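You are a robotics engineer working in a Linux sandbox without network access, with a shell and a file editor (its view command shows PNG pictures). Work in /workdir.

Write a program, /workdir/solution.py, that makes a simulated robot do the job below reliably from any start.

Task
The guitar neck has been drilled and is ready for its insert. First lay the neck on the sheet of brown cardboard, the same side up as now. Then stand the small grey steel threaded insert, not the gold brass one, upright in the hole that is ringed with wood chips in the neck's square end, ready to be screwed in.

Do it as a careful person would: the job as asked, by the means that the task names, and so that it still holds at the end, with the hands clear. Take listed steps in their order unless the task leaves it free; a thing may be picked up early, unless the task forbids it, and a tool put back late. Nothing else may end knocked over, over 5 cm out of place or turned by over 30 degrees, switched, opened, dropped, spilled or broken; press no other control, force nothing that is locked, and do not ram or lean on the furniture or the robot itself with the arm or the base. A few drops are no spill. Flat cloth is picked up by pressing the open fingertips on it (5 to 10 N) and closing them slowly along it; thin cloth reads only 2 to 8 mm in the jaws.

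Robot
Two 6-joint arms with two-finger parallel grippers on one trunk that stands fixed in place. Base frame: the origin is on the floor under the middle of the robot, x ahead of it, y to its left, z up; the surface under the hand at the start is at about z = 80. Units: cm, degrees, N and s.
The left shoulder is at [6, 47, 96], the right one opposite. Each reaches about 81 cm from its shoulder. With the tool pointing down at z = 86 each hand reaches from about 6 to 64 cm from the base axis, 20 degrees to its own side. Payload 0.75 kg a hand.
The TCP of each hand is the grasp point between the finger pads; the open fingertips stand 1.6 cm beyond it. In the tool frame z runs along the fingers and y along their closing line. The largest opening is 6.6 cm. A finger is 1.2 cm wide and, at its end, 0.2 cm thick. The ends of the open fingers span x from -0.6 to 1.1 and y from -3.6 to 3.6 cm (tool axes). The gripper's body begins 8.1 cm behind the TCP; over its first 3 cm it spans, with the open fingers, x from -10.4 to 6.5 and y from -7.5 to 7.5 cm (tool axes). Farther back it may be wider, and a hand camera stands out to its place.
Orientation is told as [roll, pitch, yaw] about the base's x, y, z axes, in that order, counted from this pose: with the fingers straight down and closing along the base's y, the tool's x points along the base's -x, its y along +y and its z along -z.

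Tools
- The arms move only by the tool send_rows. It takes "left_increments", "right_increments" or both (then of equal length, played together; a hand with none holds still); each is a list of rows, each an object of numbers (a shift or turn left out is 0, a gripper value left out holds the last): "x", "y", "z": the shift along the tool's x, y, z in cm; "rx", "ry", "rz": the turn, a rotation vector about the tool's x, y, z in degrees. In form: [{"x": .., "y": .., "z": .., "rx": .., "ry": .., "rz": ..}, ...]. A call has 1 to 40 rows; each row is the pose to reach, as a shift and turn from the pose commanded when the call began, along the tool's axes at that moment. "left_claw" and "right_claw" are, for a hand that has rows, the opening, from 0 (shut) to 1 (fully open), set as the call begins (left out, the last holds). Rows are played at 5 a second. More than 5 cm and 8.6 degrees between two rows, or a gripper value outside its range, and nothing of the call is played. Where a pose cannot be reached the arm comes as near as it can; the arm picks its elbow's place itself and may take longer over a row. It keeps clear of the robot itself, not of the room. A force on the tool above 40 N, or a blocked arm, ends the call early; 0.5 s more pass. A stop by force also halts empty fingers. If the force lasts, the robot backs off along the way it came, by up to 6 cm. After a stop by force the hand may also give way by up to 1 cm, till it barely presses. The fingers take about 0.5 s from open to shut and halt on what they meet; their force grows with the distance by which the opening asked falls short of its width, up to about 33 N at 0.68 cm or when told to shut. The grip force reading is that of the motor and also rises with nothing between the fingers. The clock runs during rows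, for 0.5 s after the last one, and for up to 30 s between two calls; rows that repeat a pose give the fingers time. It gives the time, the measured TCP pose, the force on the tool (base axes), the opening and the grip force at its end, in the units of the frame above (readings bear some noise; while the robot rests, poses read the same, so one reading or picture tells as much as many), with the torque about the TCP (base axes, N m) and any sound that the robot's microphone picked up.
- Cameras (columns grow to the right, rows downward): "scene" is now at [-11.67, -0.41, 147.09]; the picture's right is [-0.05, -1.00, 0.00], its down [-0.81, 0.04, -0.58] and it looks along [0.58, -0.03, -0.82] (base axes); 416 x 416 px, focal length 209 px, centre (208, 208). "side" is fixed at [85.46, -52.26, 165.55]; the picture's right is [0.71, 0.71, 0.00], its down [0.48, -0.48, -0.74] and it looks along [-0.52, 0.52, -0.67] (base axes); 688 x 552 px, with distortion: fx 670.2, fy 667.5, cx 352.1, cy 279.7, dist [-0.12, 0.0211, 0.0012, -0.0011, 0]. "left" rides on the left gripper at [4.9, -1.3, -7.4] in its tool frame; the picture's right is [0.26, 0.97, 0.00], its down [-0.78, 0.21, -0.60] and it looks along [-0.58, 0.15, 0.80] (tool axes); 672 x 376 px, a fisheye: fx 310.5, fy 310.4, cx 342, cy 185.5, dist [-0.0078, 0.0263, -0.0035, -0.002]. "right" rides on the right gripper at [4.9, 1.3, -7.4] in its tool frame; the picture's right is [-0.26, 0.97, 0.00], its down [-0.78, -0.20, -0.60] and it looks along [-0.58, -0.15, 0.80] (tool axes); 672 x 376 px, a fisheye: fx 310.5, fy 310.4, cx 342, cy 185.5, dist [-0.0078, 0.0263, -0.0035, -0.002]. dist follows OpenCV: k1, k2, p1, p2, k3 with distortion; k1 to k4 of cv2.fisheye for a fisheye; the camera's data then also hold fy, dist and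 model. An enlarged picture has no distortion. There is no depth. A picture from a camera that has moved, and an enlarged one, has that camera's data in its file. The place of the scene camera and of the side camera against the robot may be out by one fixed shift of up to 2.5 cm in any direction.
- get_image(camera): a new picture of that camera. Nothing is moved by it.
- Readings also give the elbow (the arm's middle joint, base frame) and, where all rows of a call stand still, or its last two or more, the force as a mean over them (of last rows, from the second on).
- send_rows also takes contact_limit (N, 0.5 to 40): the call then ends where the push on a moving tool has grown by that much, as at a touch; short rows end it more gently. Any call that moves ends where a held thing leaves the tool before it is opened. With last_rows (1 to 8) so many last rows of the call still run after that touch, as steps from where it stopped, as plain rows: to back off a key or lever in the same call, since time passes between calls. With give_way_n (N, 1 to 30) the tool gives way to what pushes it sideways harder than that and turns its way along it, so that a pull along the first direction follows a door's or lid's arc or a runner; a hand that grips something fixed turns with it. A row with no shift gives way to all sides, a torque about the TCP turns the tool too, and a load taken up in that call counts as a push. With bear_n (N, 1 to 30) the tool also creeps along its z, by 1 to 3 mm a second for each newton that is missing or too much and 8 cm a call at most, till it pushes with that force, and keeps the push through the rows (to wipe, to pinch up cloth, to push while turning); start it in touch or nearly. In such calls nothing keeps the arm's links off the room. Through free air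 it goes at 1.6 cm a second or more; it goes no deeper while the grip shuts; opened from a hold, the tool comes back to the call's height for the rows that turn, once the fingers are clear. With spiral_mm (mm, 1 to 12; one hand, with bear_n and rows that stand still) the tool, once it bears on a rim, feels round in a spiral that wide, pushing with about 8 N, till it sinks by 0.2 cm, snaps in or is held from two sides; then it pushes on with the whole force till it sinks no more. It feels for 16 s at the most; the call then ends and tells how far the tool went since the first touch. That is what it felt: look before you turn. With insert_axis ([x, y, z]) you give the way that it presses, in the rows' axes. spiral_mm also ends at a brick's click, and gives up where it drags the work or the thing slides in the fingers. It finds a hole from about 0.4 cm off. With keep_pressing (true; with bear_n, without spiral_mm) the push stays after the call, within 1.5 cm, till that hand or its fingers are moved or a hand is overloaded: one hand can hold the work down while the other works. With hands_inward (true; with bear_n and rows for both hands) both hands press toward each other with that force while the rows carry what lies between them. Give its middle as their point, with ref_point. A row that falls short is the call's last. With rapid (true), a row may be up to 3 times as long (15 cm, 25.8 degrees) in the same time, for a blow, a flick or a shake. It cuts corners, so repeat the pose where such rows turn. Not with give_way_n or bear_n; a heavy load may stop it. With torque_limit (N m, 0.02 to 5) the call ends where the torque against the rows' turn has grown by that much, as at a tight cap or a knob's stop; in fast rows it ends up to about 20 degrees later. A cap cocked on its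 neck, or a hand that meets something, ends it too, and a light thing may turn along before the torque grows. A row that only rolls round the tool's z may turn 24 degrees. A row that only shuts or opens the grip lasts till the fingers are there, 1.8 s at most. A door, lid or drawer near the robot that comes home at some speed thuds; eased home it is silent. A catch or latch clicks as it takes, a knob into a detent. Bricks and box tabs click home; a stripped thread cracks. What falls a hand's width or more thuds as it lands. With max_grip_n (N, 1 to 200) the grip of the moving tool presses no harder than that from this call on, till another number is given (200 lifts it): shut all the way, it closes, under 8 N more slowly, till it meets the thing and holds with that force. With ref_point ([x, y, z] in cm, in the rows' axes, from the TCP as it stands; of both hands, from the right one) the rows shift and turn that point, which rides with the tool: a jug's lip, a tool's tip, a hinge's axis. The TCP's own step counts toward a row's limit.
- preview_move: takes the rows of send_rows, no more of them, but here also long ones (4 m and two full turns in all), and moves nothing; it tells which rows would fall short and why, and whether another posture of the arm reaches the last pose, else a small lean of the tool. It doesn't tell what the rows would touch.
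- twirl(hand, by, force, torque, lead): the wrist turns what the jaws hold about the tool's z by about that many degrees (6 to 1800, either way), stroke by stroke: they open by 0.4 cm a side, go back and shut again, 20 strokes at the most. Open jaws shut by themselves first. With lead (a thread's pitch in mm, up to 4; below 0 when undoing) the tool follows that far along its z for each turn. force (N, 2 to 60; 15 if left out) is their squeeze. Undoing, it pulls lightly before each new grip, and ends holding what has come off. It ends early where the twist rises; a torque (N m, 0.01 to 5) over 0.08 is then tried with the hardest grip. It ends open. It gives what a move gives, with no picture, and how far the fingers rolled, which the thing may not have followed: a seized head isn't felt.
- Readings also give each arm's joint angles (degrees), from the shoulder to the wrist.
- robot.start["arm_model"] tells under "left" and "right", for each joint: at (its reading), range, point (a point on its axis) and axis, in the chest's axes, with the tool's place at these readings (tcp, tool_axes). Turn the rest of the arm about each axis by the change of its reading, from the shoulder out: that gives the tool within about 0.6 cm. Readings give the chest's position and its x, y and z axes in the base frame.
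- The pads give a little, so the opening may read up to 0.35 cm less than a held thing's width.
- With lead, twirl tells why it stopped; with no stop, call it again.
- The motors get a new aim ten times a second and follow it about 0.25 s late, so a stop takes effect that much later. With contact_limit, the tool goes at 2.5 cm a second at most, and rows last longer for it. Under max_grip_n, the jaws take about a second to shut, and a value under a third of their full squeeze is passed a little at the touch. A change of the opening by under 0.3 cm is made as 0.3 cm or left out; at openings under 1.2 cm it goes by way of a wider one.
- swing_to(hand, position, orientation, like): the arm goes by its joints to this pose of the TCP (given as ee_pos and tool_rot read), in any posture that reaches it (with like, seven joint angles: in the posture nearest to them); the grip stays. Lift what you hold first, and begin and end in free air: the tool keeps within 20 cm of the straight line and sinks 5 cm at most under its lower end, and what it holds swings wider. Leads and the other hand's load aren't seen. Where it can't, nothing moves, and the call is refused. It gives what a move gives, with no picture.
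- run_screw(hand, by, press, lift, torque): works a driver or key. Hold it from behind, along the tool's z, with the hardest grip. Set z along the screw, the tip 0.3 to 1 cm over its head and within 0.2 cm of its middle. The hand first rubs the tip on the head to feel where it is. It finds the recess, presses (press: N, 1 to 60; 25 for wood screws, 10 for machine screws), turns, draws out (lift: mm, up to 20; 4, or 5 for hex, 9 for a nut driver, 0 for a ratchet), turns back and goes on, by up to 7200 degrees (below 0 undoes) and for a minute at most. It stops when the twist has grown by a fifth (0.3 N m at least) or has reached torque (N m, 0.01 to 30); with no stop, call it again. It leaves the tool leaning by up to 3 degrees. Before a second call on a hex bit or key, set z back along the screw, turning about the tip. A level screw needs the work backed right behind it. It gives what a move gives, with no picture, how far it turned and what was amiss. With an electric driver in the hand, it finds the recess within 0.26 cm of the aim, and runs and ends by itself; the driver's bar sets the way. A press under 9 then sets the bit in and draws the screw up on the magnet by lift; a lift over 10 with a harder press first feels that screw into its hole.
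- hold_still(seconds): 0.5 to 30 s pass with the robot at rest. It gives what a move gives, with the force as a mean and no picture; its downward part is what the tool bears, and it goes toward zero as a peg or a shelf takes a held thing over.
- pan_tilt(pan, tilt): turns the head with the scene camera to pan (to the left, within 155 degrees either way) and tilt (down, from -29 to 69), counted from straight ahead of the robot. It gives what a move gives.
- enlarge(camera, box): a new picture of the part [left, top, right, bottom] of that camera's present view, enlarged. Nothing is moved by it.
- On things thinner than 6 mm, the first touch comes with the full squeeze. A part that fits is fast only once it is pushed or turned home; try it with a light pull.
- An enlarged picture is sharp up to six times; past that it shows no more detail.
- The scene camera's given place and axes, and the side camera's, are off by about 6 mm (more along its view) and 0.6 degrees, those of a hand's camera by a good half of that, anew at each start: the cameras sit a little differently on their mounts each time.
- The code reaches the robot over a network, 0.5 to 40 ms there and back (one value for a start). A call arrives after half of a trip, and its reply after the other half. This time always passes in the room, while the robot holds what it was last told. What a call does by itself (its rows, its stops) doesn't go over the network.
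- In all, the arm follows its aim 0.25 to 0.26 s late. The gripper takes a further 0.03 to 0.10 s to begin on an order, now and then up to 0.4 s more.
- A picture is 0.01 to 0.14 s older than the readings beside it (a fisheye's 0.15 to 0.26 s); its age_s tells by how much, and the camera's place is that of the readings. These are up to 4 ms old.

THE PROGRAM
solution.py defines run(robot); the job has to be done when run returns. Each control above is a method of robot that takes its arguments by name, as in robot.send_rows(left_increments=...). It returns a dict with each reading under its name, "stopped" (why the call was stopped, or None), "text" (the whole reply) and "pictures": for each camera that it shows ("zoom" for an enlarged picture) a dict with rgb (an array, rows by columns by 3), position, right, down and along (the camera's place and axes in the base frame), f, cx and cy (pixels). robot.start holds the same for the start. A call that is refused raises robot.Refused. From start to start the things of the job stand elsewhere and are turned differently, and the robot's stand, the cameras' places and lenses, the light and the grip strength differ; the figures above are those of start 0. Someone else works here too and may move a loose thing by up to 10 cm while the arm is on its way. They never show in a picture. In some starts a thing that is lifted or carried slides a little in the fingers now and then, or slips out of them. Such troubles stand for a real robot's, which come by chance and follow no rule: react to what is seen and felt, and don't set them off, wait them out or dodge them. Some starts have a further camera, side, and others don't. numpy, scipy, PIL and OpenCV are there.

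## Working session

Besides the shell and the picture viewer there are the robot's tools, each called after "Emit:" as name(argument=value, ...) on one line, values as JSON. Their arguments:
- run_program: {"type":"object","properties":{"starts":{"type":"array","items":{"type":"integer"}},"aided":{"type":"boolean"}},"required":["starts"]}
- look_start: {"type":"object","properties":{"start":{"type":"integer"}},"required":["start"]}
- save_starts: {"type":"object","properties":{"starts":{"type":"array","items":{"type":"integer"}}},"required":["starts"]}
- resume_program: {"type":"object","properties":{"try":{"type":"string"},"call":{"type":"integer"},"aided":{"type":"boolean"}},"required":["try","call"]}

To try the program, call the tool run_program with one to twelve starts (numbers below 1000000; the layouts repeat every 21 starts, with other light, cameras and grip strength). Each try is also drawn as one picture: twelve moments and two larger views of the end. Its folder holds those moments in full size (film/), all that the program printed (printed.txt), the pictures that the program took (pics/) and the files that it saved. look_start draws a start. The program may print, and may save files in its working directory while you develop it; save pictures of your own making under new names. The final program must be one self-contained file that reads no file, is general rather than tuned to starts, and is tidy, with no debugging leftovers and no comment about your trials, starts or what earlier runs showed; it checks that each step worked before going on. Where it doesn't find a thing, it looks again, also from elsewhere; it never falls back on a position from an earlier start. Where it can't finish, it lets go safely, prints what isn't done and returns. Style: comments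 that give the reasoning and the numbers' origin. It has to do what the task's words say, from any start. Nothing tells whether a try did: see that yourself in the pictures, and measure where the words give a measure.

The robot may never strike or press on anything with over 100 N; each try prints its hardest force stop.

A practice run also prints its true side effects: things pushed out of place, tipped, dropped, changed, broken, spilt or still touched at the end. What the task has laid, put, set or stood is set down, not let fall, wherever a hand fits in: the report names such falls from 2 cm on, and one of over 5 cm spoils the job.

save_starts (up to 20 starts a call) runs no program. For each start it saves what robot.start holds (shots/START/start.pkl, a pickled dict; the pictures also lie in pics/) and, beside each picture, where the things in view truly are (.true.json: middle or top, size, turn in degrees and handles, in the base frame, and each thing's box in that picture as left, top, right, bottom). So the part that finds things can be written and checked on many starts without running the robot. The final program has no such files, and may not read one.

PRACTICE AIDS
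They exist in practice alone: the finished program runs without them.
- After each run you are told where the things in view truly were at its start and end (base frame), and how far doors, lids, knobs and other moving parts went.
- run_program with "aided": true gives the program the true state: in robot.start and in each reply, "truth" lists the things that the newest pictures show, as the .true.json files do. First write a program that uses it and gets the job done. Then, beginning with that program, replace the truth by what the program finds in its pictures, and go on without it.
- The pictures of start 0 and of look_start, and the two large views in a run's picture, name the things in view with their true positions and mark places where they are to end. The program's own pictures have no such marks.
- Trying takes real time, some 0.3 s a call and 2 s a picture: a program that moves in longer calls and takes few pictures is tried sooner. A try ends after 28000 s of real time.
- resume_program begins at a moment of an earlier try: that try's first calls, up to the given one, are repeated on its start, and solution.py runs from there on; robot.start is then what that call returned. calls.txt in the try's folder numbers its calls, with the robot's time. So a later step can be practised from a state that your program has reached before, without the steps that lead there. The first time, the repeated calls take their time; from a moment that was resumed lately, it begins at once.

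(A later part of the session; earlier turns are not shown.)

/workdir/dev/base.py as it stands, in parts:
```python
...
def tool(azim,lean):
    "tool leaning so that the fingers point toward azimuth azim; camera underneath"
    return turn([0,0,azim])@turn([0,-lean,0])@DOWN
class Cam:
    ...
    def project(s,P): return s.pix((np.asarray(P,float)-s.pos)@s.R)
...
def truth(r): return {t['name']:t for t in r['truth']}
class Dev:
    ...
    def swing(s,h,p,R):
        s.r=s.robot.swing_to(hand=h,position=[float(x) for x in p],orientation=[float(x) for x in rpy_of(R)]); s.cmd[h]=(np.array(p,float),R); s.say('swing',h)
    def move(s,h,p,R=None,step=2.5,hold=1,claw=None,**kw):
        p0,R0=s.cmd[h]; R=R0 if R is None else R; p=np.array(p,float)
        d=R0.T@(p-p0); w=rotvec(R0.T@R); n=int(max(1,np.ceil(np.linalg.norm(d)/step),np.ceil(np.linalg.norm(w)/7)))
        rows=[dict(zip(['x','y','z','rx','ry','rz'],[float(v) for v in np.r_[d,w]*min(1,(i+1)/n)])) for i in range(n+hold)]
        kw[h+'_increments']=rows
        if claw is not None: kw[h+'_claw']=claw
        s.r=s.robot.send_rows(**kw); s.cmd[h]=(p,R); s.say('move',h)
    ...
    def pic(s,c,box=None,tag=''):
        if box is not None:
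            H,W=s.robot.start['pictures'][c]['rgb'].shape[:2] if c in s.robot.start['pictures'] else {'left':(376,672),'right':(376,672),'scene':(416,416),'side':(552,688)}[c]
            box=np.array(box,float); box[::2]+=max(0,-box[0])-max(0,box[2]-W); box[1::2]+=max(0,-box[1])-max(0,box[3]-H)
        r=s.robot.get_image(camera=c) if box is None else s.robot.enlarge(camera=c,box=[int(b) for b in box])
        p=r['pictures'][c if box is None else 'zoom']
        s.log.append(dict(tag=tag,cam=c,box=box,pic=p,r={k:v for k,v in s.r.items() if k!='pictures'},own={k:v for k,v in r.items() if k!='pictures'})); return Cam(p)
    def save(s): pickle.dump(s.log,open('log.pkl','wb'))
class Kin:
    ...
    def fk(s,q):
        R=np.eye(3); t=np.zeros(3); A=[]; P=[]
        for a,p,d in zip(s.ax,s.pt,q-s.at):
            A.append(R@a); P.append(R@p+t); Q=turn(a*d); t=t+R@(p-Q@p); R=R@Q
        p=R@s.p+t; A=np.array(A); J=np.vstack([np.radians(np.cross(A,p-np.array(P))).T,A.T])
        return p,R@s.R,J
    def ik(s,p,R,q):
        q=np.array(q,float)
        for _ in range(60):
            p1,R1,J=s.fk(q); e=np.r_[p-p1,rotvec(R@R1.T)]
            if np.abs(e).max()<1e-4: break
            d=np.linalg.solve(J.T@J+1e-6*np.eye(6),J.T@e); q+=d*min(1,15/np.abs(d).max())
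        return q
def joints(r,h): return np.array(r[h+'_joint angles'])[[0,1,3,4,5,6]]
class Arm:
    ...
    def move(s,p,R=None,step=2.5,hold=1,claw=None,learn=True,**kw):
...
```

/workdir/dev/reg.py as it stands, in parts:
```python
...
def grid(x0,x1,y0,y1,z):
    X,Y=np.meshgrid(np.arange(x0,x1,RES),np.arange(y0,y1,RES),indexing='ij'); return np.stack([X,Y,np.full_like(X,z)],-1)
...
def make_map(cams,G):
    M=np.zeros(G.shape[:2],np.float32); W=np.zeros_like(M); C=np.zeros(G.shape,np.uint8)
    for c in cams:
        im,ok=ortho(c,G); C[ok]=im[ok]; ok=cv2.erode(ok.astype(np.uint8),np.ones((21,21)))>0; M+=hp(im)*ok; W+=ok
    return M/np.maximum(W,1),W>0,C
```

```bash
cd /workdir; python3 - <<'EOF'
import sys; sys.path.insert(0,'dev'); from base import *; import glob
np.set_printoptions(precision=2,suppress=True,linewidth=250)
L=pickle.load(open(sorted(glob.glob('runs/*/log.pkl'))[-1],'rb')); K=Kin(pickle.load(open('shots/12/start.pkl','rb')),'left')
for l in L[1:16]+L[70:82]:
    J=K.fk(l[3])[2]; t=-np.degrees(J[:3].T@np.array(l[9]))/100
    print(l[1],'lag',(l[8]-l[4])[:5],'tau',t[:3],'F',l[9])
EOF
```

```text
down lag [ 0.18  0.27  0.33 -0.1  -0.15] tau [-0.2   3.86  3.82] F [7.7, -3.2, 6.2]
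z.1 lag [ 0.08  0.35  0.18 -0.1   0.03] tau [-0.38  1.3  -0.45] F [-5.8, 1.4, 2.8]
z.1 lag [ 0.08  0.33  0.63 -0.1  -0.3 ] tau [-0.47  4.15  4.36] F [9.3, -4.3, 6.5]
z.1 lag [ 0.08  0.31  0.58 -0.1  -0.13] tau [0.14 3.47 3.24] F [6.2, -2.0, 5.6]
z.1 lag [ 0.08  0.38  0.43 -0.1   0.05] tau [-0.3   2.64  1.94] F [2.0, -1.3, 4.5]
z.1 lag [ 0.08  0.36  0.28 -0.1  -0.08] tau [0.03 2.19 1.2 ] F [-0.1, 0.1, 3.9]
z.1 lag [ 0.08  0.33  0.13 -0.1   0.09] tau [0.09 3.1  2.  ] F [1.3, -0.3, 5.4]
z.1 lag [ 0.08  0.41  0.09 -0.1   0.06] tau [-0.26  3.35  2.44] F [2.5, -1.4, 5.7]
z.1 lag [ 0.08  0.38  0.14 -0.1  -0.07] tau [-0.45  4.18  3.89] F [7.0, -3.4, 6.7]
z.1 lag [ 0.08  0.46  0.1  -0.1  -0.  ] tau [-0.41  2.48  0.99] F [-2.1, 0.0, 4.6]
z.1 lag [ 0.08  0.43 -0.04 -0.1   0.07] tau [-0.15  3.19  2.33] F [2.5, -1.2, 5.4]
z.1 lag [ 0.08  0.4   0.22 -0.1  -0.06] tau [-0.3   4.33  3.99] F [7.2, -3.2, 6.9]
z.1 lag [ 0.08  0.37  0.38 -0.1  -0.1 ] tau [-0.41  3.44  3.93] F [9.1, -4.1, 5.1]
z.1 lag [ 0.08  0.34  0.74 -0.1  -0.23] tau [-0.14  3.49  4.24] F [10.5, -4.1, 5.0]
z.1 lag [ 0.08  0.31  0.61 -0.1  -0.16] tau [-0.46  2.73  2.19] F [2.8, -1.9, 4.5]
j3+1 lag [-0.02  1.07 -0.25  0.    0.53] tau [ 0.03 -1.11 -2.78] F [-10.0, 3.7, -0.7]
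j3+1 lag [-0.02  1.07 -0.25 -0.1   0.53] tau [ 0.02  0.53 -0.81] F [-5.1, 1.9, 1.6]
j3+1 lag [-0.02  1.07 -0.25 -0.2   0.43] tau [-0.31  3.5   4.36] F [11.0, -4.6, 4.8]
j3+1 lag [-0.02  1.07 -0.25 -0.3   0.43] tau [0.07 1.58 0.88] F [0.1, 0.1, 2.8]
j3+1 lag [-0.02  1.07  0.15  0.1   0.13] tau [-0.26  2.    2.68] F [7.1, -3.1, 2.6]
j3+1 lag [-0.02  1.07  0.15  0.    0.13] tau [0.14 0.88 0.92] F [2.1, -0.5, 1.3]
j3+1 lag [-0.02  1.07  0.15 -0.1   0.13] tau [-0.01  3.35  4.26] F [11.1, -4.1, 4.5]
j3+1 lag [-0.02  1.07  0.45 -0.2  -0.07] tau [-0.25  3.64  5.38] F [15.3, -6.1, 4.4]
j3+1 lag [-0.02  1.07  0.55 -0.3  -0.07] tau [-0.04  2.25  3.04] F [8.2, -3.1, 2.9]
j3+1 lag [-0.02  1.07  0.55 -0.4  -0.07] tau [-0.16 -0.65 -1.59] F [-5.7, 1.8, -0.4]
j3-1 lag [-0.02  1.07  0.45 -0.3  -0.07] tau [ 0.11 -1.94 -3.1 ] F [-9.2, 3.6, -2.2]
j3-1 lag [-0.02  1.07  0.25 -0.2   0.13] tau [-0.12 -4.06 -7.04] F [-22.1, 7.9, -4.3]
```

```bash
cd /workdir; cat > dev/e3.py <<'EOF'
def run(robot):
    np.set_printoptions(precision=1,suppress=True,linewidth=250)
    D=Dev(robot); D.say=lambda *a:None; h='left'; K=Kin(robot.start,h); out={}
    def rec(tag):
        q=joints(D.r,h); J=K.fk(q)[2]; F=D.r.get('left_mean force',D.r['left_wrist_force']); t=-np.degrees(J[:3].T@np.array(F))/100; out.setdefault(tag,[]).append((t[2],q[2],t[1]))
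    R=tool(-20,5); p=np.array([59,27.7,97.]); D.swing(h,p,R); p=p-[0,0,5]; D.move(h,p,R,hold=2)
    qc=K.ik(p,R,joints(D.r,h))-[0,1.2,.4,0,0,0]; D.move(h,*K.fk(qc)[:2],hold=2); e=np.eye(6)
    for i in range(6): D.move(h,*K.fk(qc)[:2],hold=1); rec('zero')
    for i in range(12): qc=qc+.05*e[0]; D.move(h,*K.fk(qc)[:2],hold=0); rec('j1 .05')
    for i in range(8): qc=qc+.15*e[0]; D.move(h,*K.fk(qc)[:2],hold=0); rec('j1 .15')
    for i in range(8):
        qc=qc+.6*e[0]*(-1)**i; D.move(h,*K.fk(qc)[:2],hold=0); rec('j1 +-.6'); D.move(h,*K.fk(qc)[:2],hold=0); rec(' then zero')
    for i in range(8): qc=qc+.6*e[0]*(-1)**i; D.move(h,*K.fk(qc)[:2],hold=3); rec('j1 +-.6 hold3')
    for i in range(8): qc=qc+.6*e[0]*(-1)**i; D.move(h,*K.fk(qc)[:2],step=.05,hold=0); rec('j1 +-.6 fine rows')
    for i in range(8): qc=qc+.3*e[5]*(-1)**i; D.move(h,*K.fk(qc)[:2],hold=0); rec('roll .3')
    for k,v in out.items(): v=np.array(v); print(k,'\n  t4',v[:,0],'\n  q4',v[:,1])
EOF
cat dev/base.py dev/e3.py > solution.py
```

```text
(no output)
```

Emit:
run_program(starts=[12], aided=true)

```text
start 12: the program ran to its end; ended at 77 s after 69 calls; force stops 0; side effects: none; picture: runs/018_start12/film.png
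truly, at the start (base frame, cm): guitar neck middle [31.5, -18.4, 81.3], turned -90.0 degrees; cardboard sheet middle [55.2, 8.4, 80.2], turned 88.0 degrees; steel threaded insert middle [45.9, -0.3, 81.0], turned 88.0 degrees; neck heel hole top [31.5, 8.0, 80.9], turned -90.0 degrees; brass threaded insert middle [46.2, 9.7, 81.0], turned 88.0 degrees
truly, at the end (base frame, cm): guitar neck middle [31.5, -18.4, 81.3], turned -90.0 degrees; cardboard sheet middle [55.2, 8.4, 80.2], turned 88.0 degrees; steel threaded insert middle [45.9, -0.3, 81.0], turned 88.0 degrees; neck heel hole top [31.5, 8.0, 80.9], turned -90.0 degrees; brass threaded insert middle [46.2, 9.7, 81.0], turned 88.0 degrees; pencil middle [84.5, 30.0, 80.4], turned -90.0 degrees; neck ferrule middle [90.0, 27.0, 80.6], turned -90.0 degrees; neck ferrule middle [90.0, 24.2, 80.6], turned -90.0 degrees; walnut trial block middle [88.5, 14.0, 81.4], turned -84.0 degrees; neck bolt middle [92.0, 31.4, 80.8], turned -160.0 degrees; neck ferrule middle [92.8, 27.0, 80.6], turned -90.0 degrees; neck ferrule middle [92.8, 24.2, 80.6], turned -90.0 degrees; neck bolt middle [91.5, 36.2, 80.8], turned -156.0 degrees; neck bolt middle [90.3, 40.9, 80.8], turned -173.0 degrees; sanding block middle [77.0, 57.0, 81.5], turned -10.0 degrees; maple offcut middle [87.5, 1.5, 80.9], turned -97.0 degrees
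zero 
  t4 [-5.8 -5.  -4.5 -4.  -3.4 -3.3] 
  q4 [51.3 51.2 51.2 51.1 51.1 51.1]
j1 .05 
  t4 [-2.9 -4.8 -4.9 -4.6  1.5  1.2  5.3  6.5  2.2  2.   2.   1.9] 
  q4 [51.1 51.  51.  51.  51.  51.  51.  51.3 51.3 51.3 51.3 51.3]
j1 .15 
  t4 [-0.3 -4.8  6.4  1.5  0.8 -1.  -0.8  2.8] 
  q4 [51.3 51.2 51.3 51.4 51.4 51.4 51.4 51.4]
j1 +-.6 
  t4 [ 4.9  6.5 -2.1 -3.6  1.4 -4.9 -2.9 -0.9] 
  q4 [51.4 51.6 51.7 51.6 51.6 51.5 51.4 51.4]
 then zero 
  t4 [ 4.7  6.4 -2.1 -2.3  1.5 -2.3 -2.8 -2.2] 
  q4 [51.4 51.7 51.6 51.6 51.6 51.5 51.4 51.4]
j1 +-.6 hold3 
  t4 [-1.  -5.9 -6.3 -4.2 -6.9 -4.3 -3.7 -4.3] 
  q4 [51.3 51.3 51.1 51.1 50.7 50.7 50.6 50.6]
j1 +-.6 fine rows 
  t4 [-2.6 -0.4  0.3  1.6 -0.5 -6.7  1.7  3.5] 
  q4 [50.5 50.7 50.7 50.7 50.6 50.6 50.6 50.7]
roll .3 
  t4 [ 0.2  0.1 -6.  -5.6 -3.  -0.5 -0.5 -0.5] 
  q4 [50.7 50.7 50.7 50.7 50.6 50.6 50.6 50.6]
```

```bash
cd /workdir; cat > dev/e6.py <<'EOF'
def run(robot):
    D=Dev(robot); D.say=lambda *a:None; T=truth(robot.start); n=T['guitar neck']; c=np.array(n['centre']); a=-np.array([np.cos(np.radians(n['yaw'])),np.sin(np.radians(n['yaw'])),0])
    D.swing('right',[22,-30,112],tool(0,0)); D.swing('left',[22,36,112],tool(0,0)); robot.pan_tilt(pan=3,tilt=50); D.r=robot.hold_still(seconds=.5)
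    cam=D.pic('scene',tag='all')
    def z(P,half,tag):
        u=cam.project(P); w=half*cam.f[0]/((P-cam.pos)@cam.R[:,2]); D.pic('scene',[u[0]-w,u[1]-w,u[0]+w,u[1]+w],tag)
    z(np.array([42,8,80]),62,'wide')
    for s in (24,0,-24): z(c+s*a,15,'neck')
    z(np.array(T['cardboard sheet']['centre']),46,'sheet')
    h='left' if c[1]>-15 else 'right'
    for s in (22,2,-18):
        try:
            D.swing(h,c+s*a+[3,0,7],tool(0,40)); D.r=robot.hold_still(seconds=.5); D.pic(h,tag='sideview')
        except robot.Refused as e: print(e)
    D.save()
EOF
cat dev/base.py dev/e6.py > solution.py
```

```text
(no output)
```

Emit:
run_program(starts=[4], aided=true)

```text
start 4: the program ran to its end; ended at 11 s after 17 calls; force stops 0; side effects: none; picture: runs/019_start4/film.png
truly, at the start (base frame, cm): guitar neck middle [31.5, -8.4, 81.3], turned -90.0 degrees; cardboard sheet middle [56.1, 4.9, 80.2], turned -89.0 degrees; steel threaded insert middle [64.9, 14.1, 81.0], turned -89.0 degrees; neck heel hole top [31.5, 18.0, 80.9], turned -90.0 degrees; brass threaded insert middle [65.1, 4.1, 81.0], turned -89.0 degrees
truly, at the end (base frame, cm): guitar neck middle [31.5, -8.4, 81.3], turned -90.0 degrees; cardboard sheet middle [56.1, 4.9, 80.2], turned -89.0 degrees; steel threaded insert middle [64.9, 14.1, 81.0], turned -89.0 degrees; neck heel hole top [31.5, 18.0, 80.9], turned -90.0 degrees; right bench drawer middle [42.2, -3.0, 67.8], slid to 0.0 (shut 0.0, open 34.0); brass threaded insert middle [65.1, 4.1, 81.0], turned -89.0 degrees; drill press switch middle [56.7, -44.3, 133.2], turned to -25.0 degrees (shut -25.0, open 25.0)
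truly, parts that move: drill press switch turns from -25 (shut) to 25 (open) degrees: -25 at the start, -25 to -25 on the way, -25 at the end; right bench drawer slides from 0 (shut) to 340 (open) mm: 0 at the start, 0 to 0 on the way, 0 at the end
it found no way there; nothing moved
```

```bash
cd /workdir; python3 - <<'EOF'
import sys; sys.path.insert(0,'dev'); from reg import *; import glob
L=pickle.load(open(sorted(glob.glob('runs/*/log.pkl'))[-1],'rb')); g=lambda t:[l['pic'] for l in L if l['tag']==t]
G=grid(24,40,-44,26,81.5); _,_,C=make_map([Cam(p) for p in g('neck')],G)
def row(a,W=1400):
    x=np.hstack(a); return np.pad(x,((0,0),(0,max(0,W-x.shape[1])),(0,0)))[:,:W]
cv2.imwrite('v/m.png',np.vstack([row([g(t)[0]['rgb'] for t in('all','wide','sheet')]),row([C[::-1,::-1]]),row([p['rgb'][:250] for p in g('sideview')[::2]])])[:,:,::-1])
EOF
```

```text
(no output)
```

View /workdir/v/m.png

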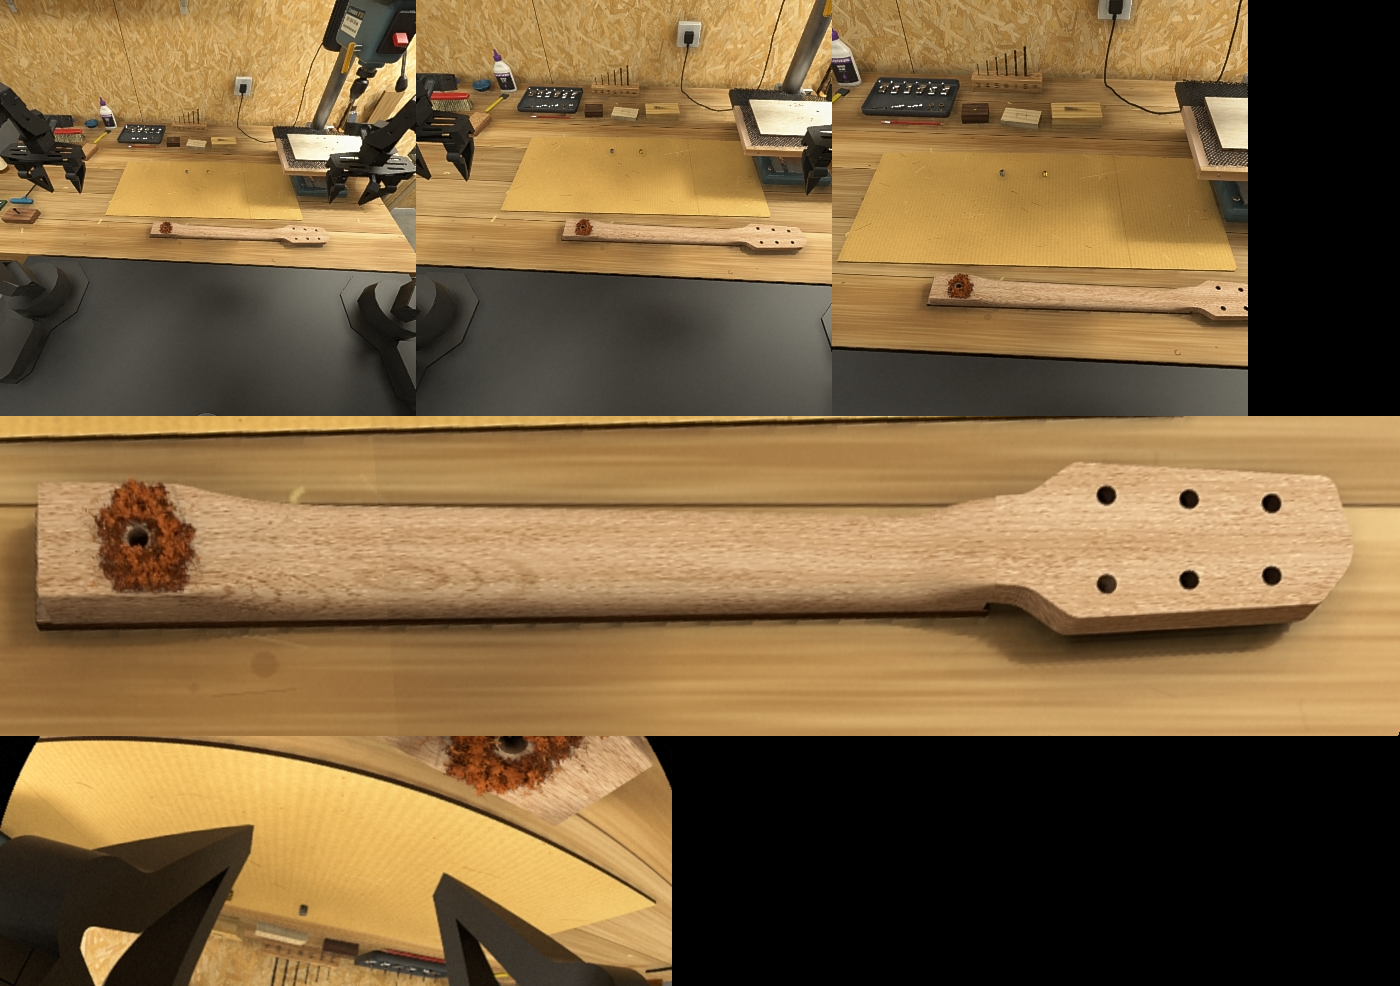

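```bash
cd /workdir; ls; ls dev runs; cat dev/base.py
```

```text
dev
pics
runs
shots
solution.py
start0
v
dev:
a1.py
a2.py
a3.py
base.py
e1.py
e2.py
e3.py
e4.py
e5.py
e6.py
mont.py
reg.py

runs:
003_start0
004_start3
005_start3
006_start12
006_start16
006_start3
007_start12
008_start3
009_start3
010_start3
011_start3
012_start3
013_start3
014_start3
015_start3
016_start3
017_start12
018_start12
019_start4
import numpy as np, cv2, pickle
from scipy.spatial.transform import Rotation as Rot
DOWN=np.diag([-1.,1.,-1.])
def rot_of(rpy): return Rot.from_euler('xyz',rpy,degrees=True).as_matrix()@DOWN
def rpy_of(R): return Rot.from_matrix(R@DOWN.T).as_euler('xyz',degrees=True)
def turn(v): return Rot.from_rotvec(np.radians(v)).as_matrix()
def rotvec(R): return np.degrees(Rot.from_matrix(R).as_rotvec())
def unit(v): v=np.asarray(v,float); return v/np.linalg.norm(v,axis=-1,keepdims=True)
def tool(azim,lean):
    "tool leaning so that the fingers point toward azimuth azim; camera underneath"
    return turn([0,0,azim])@turn([0,-lean,0])@DOWN
class Cam:
    def __init__(s,p):
        s.rgb=p.get('rgb'); s.pos=np.array(p['position'],float)
        u,_,vt=np.linalg.svd(np.array([p['right'],p['down'],p['along']],float).T); s.R=u@vt
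        s.f=np.array([p['f'],p.get('fy',p['f'])]); s.c=np.array([p['cx'],p['cy']])
        s.model=p.get('model'); s.dist=np.array(p.get('dist',[0,0,0,0]),float)
    def pix(s,q):
        q=np.asarray(q,float); r=np.hypot(q[...,0],q[...,1])+1e-12
        if s.model=='fisheye':
            t=np.arctan2(r,q[...,2]); k=s.dist
            g=t*(1+k[0]*t**2+k[1]*t**4+k[2]*t**6+k[3]*t**8)/r
            return q[...,:2]*g[...,None]*s.f+s.c
        xy=q[...,:2]/np.maximum(q[...,2:],1e-6)
        if s.model=='radial':
            k=s.dist; x,y=xy[...,0],xy[...,1]; r2=x*x+y*y; g=1+k[0]*r2+k[1]*r2**2+k[4]*r2**3
            xy=np.stack([x*g+2*k[2]*x*y+k[3]*(r2+2*x*x),y*g+k[2]*(r2+2*y*y)+2*k[3]*x*y],-1)
        return xy*s.f+s.c
    def project(s,P): return s.pix((np.asarray(P,float)-s.pos)@s.R)
    def dirs(s,uv):
        xy=(np.asarray(uv,float)-s.c)/s.f
        if s.model=='fisheye':
            d=np.hypot(xy[...,0],xy[...,1])+1e-12; t=d.copy(); k=s.dist
            for _ in range(8): t=d/(1+k[0]*t**2+k[1]*t**4+k[2]*t**6+k[3]*t**8)
            return np.concatenate([xy*(np.sin(t)/d)[...,None],np.cos(t)[...,None]],-1)
        return unit(np.concatenate([xy,np.ones_like(xy[...,:1])],-1))
    def ray(s,uv): return s.dirs(uv)@s.R.T
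    def on_plane(s,uv,z):
        d=s.ray(uv); return s.pos+d*((z-s.pos[2])/d[...,2:])
def pose(r,h): return np.array(r[h+'_ee_pos']),rot_of(r[h+'_tool_rot'])
def truth(r): return {t['name']:t for t in r['truth']}
class Dev:
    def __init__(s,robot):
        s.robot=robot; s.r=robot.start; s.cmd={h:pose(s.r,h) for h in('left','right')}; s.log=[]
    def swing(s,h,p,R):
        s.r=s.robot.swing_to(hand=h,position=[float(x) for x in p],orientation=[float(x) for x in rpy_of(R)]); s.cmd[h]=(np.array(p,float),R); s.say('swing',h)
    def move(s,h,p,R=None,step=2.5,hold=1,claw=None,**kw):
        p0,R0=s.cmd[h]; R=R0 if R is None else R; p=np.array(p,float)
        d=R0.T@(p-p0); w=rotvec(R0.T@R); n=int(max(1,np.ceil(np.linalg.norm(d)/step),np.ceil(np.linalg.norm(w)/7)))
        rows=[dict(zip(['x','y','z','rx','ry','rz'],[float(v) for v in np.r_[d,w]*min(1,(i+1)/n)])) for i in range(n+hold)]
        kw[h+'_increments']=rows
        if claw is not None: kw[h+'_claw']=claw
        s.r=s.robot.send_rows(**kw); s.cmd[h]=(p,R); s.say('move',h)
    def say(s,tag,h):
        p,R=pose(s.r,h); c,Rc=s.cmd[h]
        print(tag,h,'t',s.r['time_s'],'p',p,'err',np.round(p-c,2),np.round(rotvec(R@Rc.T),1),'F',s.r[h+'_wrist_force'],'op',s.r[h+'_opening'],s.r[h+'_grasp_force'],s.r['stopped'] or '',[ (k,v) for k,v in s.r.items() if 'reach' in k])
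    def pic(s,c,box=None,tag=''):
        if box is not None:
            H,W=s.robot.start['pictures'][c]['rgb'].shape[:2] if c in s.robot.start['pictures'] else {'left':(376,672),'right':(376,672),'scene':(416,416),'side':(552,688)}[c]
            box=np.array(box,float); box[::2]+=max(0,-box[0])-max(0,box[2]-W); box[1::2]+=max(0,-box[1])-max(0,box[3]-H)
        r=s.robot.get_image(camera=c) if box is None else s.robot.enlarge(camera=c,box=[int(b) for b in box])
        p=r['pictures'][c if box is None else 'zoom']
        s.log.append(dict(tag=tag,cam=c,box=box,pic=p,r={k:v for k,v in s.r.items() if k!='pictures'},own={k:v for k,v in r.items() if k!='pictures'})); return Cam(p)
    def save(s): pickle.dump(s.log,open('log.pkl','wb'))
class Kin:
    def __init__(s,start,h):
        m=start['arm_model'][h]; k=[0,1,3,4,5,6]; o=np.array(start['chest position'])
        s.at=np.array(m['at'])[k]; s.pt=np.array(m['point'])[k]+o; s.ax=unit(np.array(m['axis'])[k]); s.rng=np.array(m['range'])[k]
        s.p=np.array(m['tcp'])+o; u,_,vt=np.linalg.svd(np.array(m['tool_axes']).T); s.R=u@vt
    def fk(s,q):
        R=np.eye(3); t=np.zeros(3); A=[]; P=[]
        for a,p,d in zip(s.ax,s.pt,q-s.at):
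            A.append(R@a); P.append(R@p+t); Q=turn(a*d); t=t+R@(p-Q@p); R=R@Q
        p=R@s.p+t; A=np.array(A); J=np.vstack([np.radians(np.cross(A,p-np.array(P))).T,A.T])
        return p,R@s.R,J
    def ik(s,p,R,q):
        q=np.array(q,float)
        for _ in range(60):
            p1,R1,J=s.fk(q); e=np.r_[p-p1,rotvec(R@R1.T)]
            if np.abs(e).max()<1e-4: break
            d=np.linalg.solve(J.T@J+1e-6*np.eye(6),J.T@e); q+=d*min(1,15/np.abs(d).max())
        return q
def joints(r,h): return np.array(r[h+'_joint angles'])[[0,1,3,4,5,6]]
class Arm:
    def __init__(s,D,h):
        s.D=D; s.h=h; s.K=Kin(D.robot.start,h); s.bias=np.zeros((2,6)); s.way=np.ones(6); s.shoulder=s.K.pt[1]
    def pose(s): return pose(s.D.r,s.h)
    def q(s): return s.K.ik(*s.pose(),joints(s.D.r,s.h))
    def lag(s,q,way):
        p,R,_=s.K.fk(q); r=np.hypot(*(p-20*R[:,2]-s.shoulder)[:2])
        lo=np.array([-.17,.25,-.02,-.15,-.12,-.1]); hi=np.array([.19,.85+.033*r,.75,.15,.3,.2])
        return np.where(way>0,lo+s.bias[0],hi+s.bias[1])
    def rows(s,p,R,step=2.5,hold=1):
        p0,R0=s.pose(); w=rotvec(R@R0.T); n=int(max(1,np.ceil(np.linalg.norm(p-p0)/step),np.ceil(np.linalg.norm(w)/5)))
        q=s.q(); cp,cR=s.D.cmd[s.h]; rows=[]; v0=np.zeros(6); s.q0=q; last=q.copy(); s.moved=np.zeros(6,bool)
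        for i in range(1,n+1):
            q=s.K.ik(p0+(p-p0)*i/n,turn(w*i/n)@R0,q); d=q-last; big=np.abs(d)>np.array([.03,.08,.12,.08,.08,.1])
            s.way=np.where(big,np.sign(d),s.way); last=np.where(big,q,last); s.moved|=big
            P,Q,_=s.K.fk(q-s.lag(q,s.way)); v=np.r_[cR.T@(P-cp),rotvec(cR.T@Q)]; m=int(max(np.linalg.norm((v-v0)[:3])/4.8,np.linalg.norm((v-v0)[3:])/8.3))+1
            rows+=[dict(zip(['x','y','z','rx','ry','rz'],map(float,v0+(v-v0)*(k+1)/m))) for k in range(m)]; v0=v
        s.goal=q; s.next=(P,Q); s.line=[(cp+cR@np.array([r['x'],r['y'],r['z']]),cR@turn([r['rx'],r['ry'],r['rz']])) for r in [dict(x=0,y=0,z=0,rx=0,ry=0,rz=0)]+rows]
        return rows+[rows[-1]]*hold
    def move(s,p,R=None,step=2.5,hold=1,claw=None,learn=True,**kw):
        p=np.array(p,float); R=s.R if R is None else R; s.R=R
        kw[s.h+'_increments']=s.rows(p,R,step,hold)
        if claw is not None: kw[s.h+'_claw']=claw
        s.D.r=s.D.robot.send_rows(**kw); s.D.cmd[s.h]=s.next
        if s.D.r['stopped']:
            import re; k=min(int(re.search(r'row (\d+)',s.D.r['stopped']).group(1)),len(s.line)-1); a,b=s.line[k-1][0],s.line[k][0]; u=unit(b-a)
            s.D.cmd[s.h]=(a+u*((s.pose()[0]-a)@u),s.line[k][1])
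        elif learn:
            e=np.clip(s.q()-s.goal,-1,1)*.8*s.moved; s.bias[0]+=e*(s.way>0); s.bias[1]+=e*(s.way<0)
        P,Q=s.pose(); print("mv",P,'e',np.round(P-p,2),np.round(rotvec(Q@R.T),1),'F',s.D.r[s.h+'_wrist_force'],s.D.r[s.h+'_opening'],s.D.r[s.h+'_grasp_force'],(s.D.r['stopped'] or '')[:60])
    def settle(s,p,R=None,tol=.05,n=5,**kw):
        for i in range(n):
            s.move(p,R,**kw); e=s.pose()[0]-p
            if np.hypot(e[0],e[1])<tol and abs(e[2])<2*tol: break
    def grip(s,claw,n=5,**kw):
        kw[s.h+'_increments']=[{}]*n; kw[s.h+'_claw']=claw; s.D.r=s.D.robot.send_rows(**kw); print('grip',s.D.r[s.h+'_opening'],s.D.r[s.h+'_grasp_force'],s.pose()[0],s.D.r['stopped'])
```

```bash
cd /workdir; cat dev/reg.py dev/mont.py; cat dev/e6.py; cat shots/0/pics/*scene*.true.json | head -150
```

```text
import sys; sys.path.insert(0,'dev'); from base import *
from scipy.optimize import least_squares
np.set_printoptions(precision=2,suppress=True,linewidth=200)
RES=0.05
def grid(x0,x1,y0,y1,z):
    X,Y=np.meshgrid(np.arange(x0,x1,RES),np.arange(y0,y1,RES),indexing='ij'); return np.stack([X,Y,np.full_like(X,z)],-1)
def ortho(c,G):
    q=(G-c.pos)@c.R; u=c.pix(q).astype(np.float32); H,W=c.rgb.shape[:2]
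    ok=(u[...,0]>1)&(u[...,0]<W-2)&(u[...,1]>1)&(u[...,1]<H-2)&(q[...,2]>0)
    return cv2.remap(c.rgb,u[...,0],u[...,1],cv2.INTER_LINEAR),ok
def hp(im):
    g=np.log(im.astype(np.float32).mean(-1)+10); return cv2.GaussianBlur(g,(0,0),1.3)-cv2.GaussianBlur(g,(0,0),8)
def register(c,G,M,Mok,search=(50,12,5),half=30):
    for sr in search:
        im,ok=ortho(c,G); ok&=(im.max(-1)>100)&(np.linalg.norm(G-c.pos,axis=-1)<2.2*(c.pos[2]-80.4)); ok=cv2.erode(ok.astype(np.uint8),np.ones((21,21)))>0; A=hp(im); P=[];U=[]
        for i in range(half+sr,G.shape[0]-half-sr,24):
            for j in range(half+sr,G.shape[1]-half-sr,24):
                if not(ok[i-half:i+half,j-half:j+half].all() and Mok[i-half:i+half,j-half:j+half].all()): continue
                r=cv2.matchTemplate(M[i-half-sr:i+half+sr,j-half-sr:j+half+sr],A[i-half:i+half,j-half:j+half],cv2.TM_CCOEFF_NORMED)
                a,b=np.unravel_index(r.argmax(),r.shape)
                if r[a,b]<0.4 or not(0<a<2*sr and 0<b<2*sr): continue
                da=.5*(r[a-1,b]-r[a+1,b])/(r[a-1,b]-2*r[a,b]+r[a+1,b]); db=.5*(r[a,b-1]-r[a,b+1])/(r[a,b-1]-2*r[a,b]+r[a,b+1])
                P.append(G[i,j]+RES*np.array([a-sr+da,b-sr+db,0])); U.append(c.project(G[i,j]))
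        if len(P)<8: return None
        P=np.array(P);U=np.array(U); d=c.dirs(U)
        okk,rv,tv,inl=cv2.solvePnPRansac(P-P.mean(0),d[:,:2]/d[:,2:],np.eye(3),None,reprojectionError=0.012,iterationsCount=2000,flags=cv2.SOLVEPNP_AP3P)
        if not okk: return None
        Rm=cv2.Rodrigues(rv)[0]; R0=Rm.T; p0=P.mean(0)-R0@tv[:,0]; inl=inl[:,0]
        f=lambda x:(c.pix((P[inl]-p0-x[:3])@(turn(x[3:])@R0))-U[inl]).ravel()
        o=least_squares(f,np.zeros(6),loss='soft_l1',f_scale=0.4); c.pos=p0+o.x[:3]; c.R=turn(o.x[3:])@R0
    return len(inl),len(P),round(float(np.median(np.abs(o.fun))),2)
def make_map(cams,G):
    M=np.zeros(G.shape[:2],np.float32); W=np.zeros_like(M); C=np.zeros(G.shape,np.uint8)
    for c in cams:
        im,ok=ortho(c,G); C[ok]=im[ok]; ok=cv2.erode(ok.astype(np.uint8),np.ones((21,21)))>0; M+=hp(im)*ok; W+=ok
    return M/np.maximum(W,1),W>0,C
import sys,pickle,glob,cv2,numpy as np
def mont(ims,cols,h,out='v/m.png',labels=None):
    t=[]
    for i,im in enumerate(ims):
        im=cv2.resize(im,(im.shape[1]*h//im.shape[0],h),interpolation=cv2.INTER_AREA).copy()
        if labels: cv2.putText(im,str(labels[i]),(4,16),0,.55,(255,0,0),2)
        t.append(im)
    rows=[np.hstack(t[i:i+cols]) for i in range(0,len(t),cols)]; W=max(r.shape[1] for r in rows)
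    cv2.imwrite(out,np.vstack([np.pad(r,((0,0),(0,W-r.shape[1]),(0,0))) for r in rows]))
if __name__=='__main__':
    f=sorted(glob.glob('runs/*/log.pkl'))[-1] if sys.argv[1]=='-' else sys.argv[1]+'/log.pkl'
    L=[l for l in pickle.load(open(f,'rb')) if len(sys.argv)<5 or l['tag'] in sys.argv[4].split(',')]
    mont([l['pic']['rgb'][:,:,::-1] for l in L],int(sys.argv[2]),int(sys.argv[3]),labels=[l['tag'] for l in L])
def run(robot):
    D=Dev(robot); D.say=lambda *a:None; T=truth(robot.start); n=T['guitar neck']; c=np.array(n['centre']); a=-np.array([np.cos(np.radians(n['yaw'])),np.sin(np.radians(n['yaw'])),0])
    D.swing('right',[22,-30,112],tool(0,0)); D.swing('left',[22,36,112],tool(0,0)); robot.pan_tilt(pan=3,tilt=50); D.r=robot.hold_still(seconds=.5)
    cam=D.pic('scene',tag='all')
    def z(P,half,tag):
        u=cam.project(P); w=half*cam.f[0]/((P-cam.pos)@cam.R[:,2]); D.pic('scene',[u[0]-w,u[1]-w,u[0]+w,u[1]+w],tag)
    z(np.array([42,8,80]),62,'wide')
    for s in (24,0,-24): z(c+s*a,15,'neck')
    z(np.array(T['cardboard sheet']['centre']),46,'sheet')
    h='left' if c[1]>-15 else 'right'
    for s in (22,2,-18):
        try:
            D.swing(h,c+s*a+[3,0,7],tool(0,40)); D.r=robot.hold_still(seconds=.5); D.pic(h,tag='sideview')
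        except robot.Refused as e: print(e)
    D.save()
{"time_s": 0.0, "things": [{"name": "guitar neck", "centre": [26.2, -9.5, 81.3], "size": [64.1, 7.4, 2.7], "yaw": -92.0, "tilt": 0, "foot_top_z": [80.0, 82.7], "box": [140, 213, 323, 233]}, {"name": "cardboard sheet", "centre": [58.2, 0.2, 80.2], "size": [78.0, 35.0, 0.4], "yaw": 88.0, "tilt": 0, "foot_top_z": [80.0, 80.4], "box": [104, 138, 297, 196]}, {"name": "steel threaded insert", "centre": [49.0, -8.6, 81.0], "size": [1.2, 1.2, 1.3], "yaw": 88.0, "tilt": 0, "foot_top_z": [80.4, 81.7]}, {"name": "neck heel hole", "top": [27.3, 16.8, 80.9], "size": [1.1, 1.1], "yaw": -92.0}, {"name": "brass threaded insert", "centre": [49.2, 1.4, 81.0], "size": [1.2, 1.2, 1.3], "yaw": 88.0, "tilt": 0, "foot_top_z": [80.4, 81.7]}]}
```

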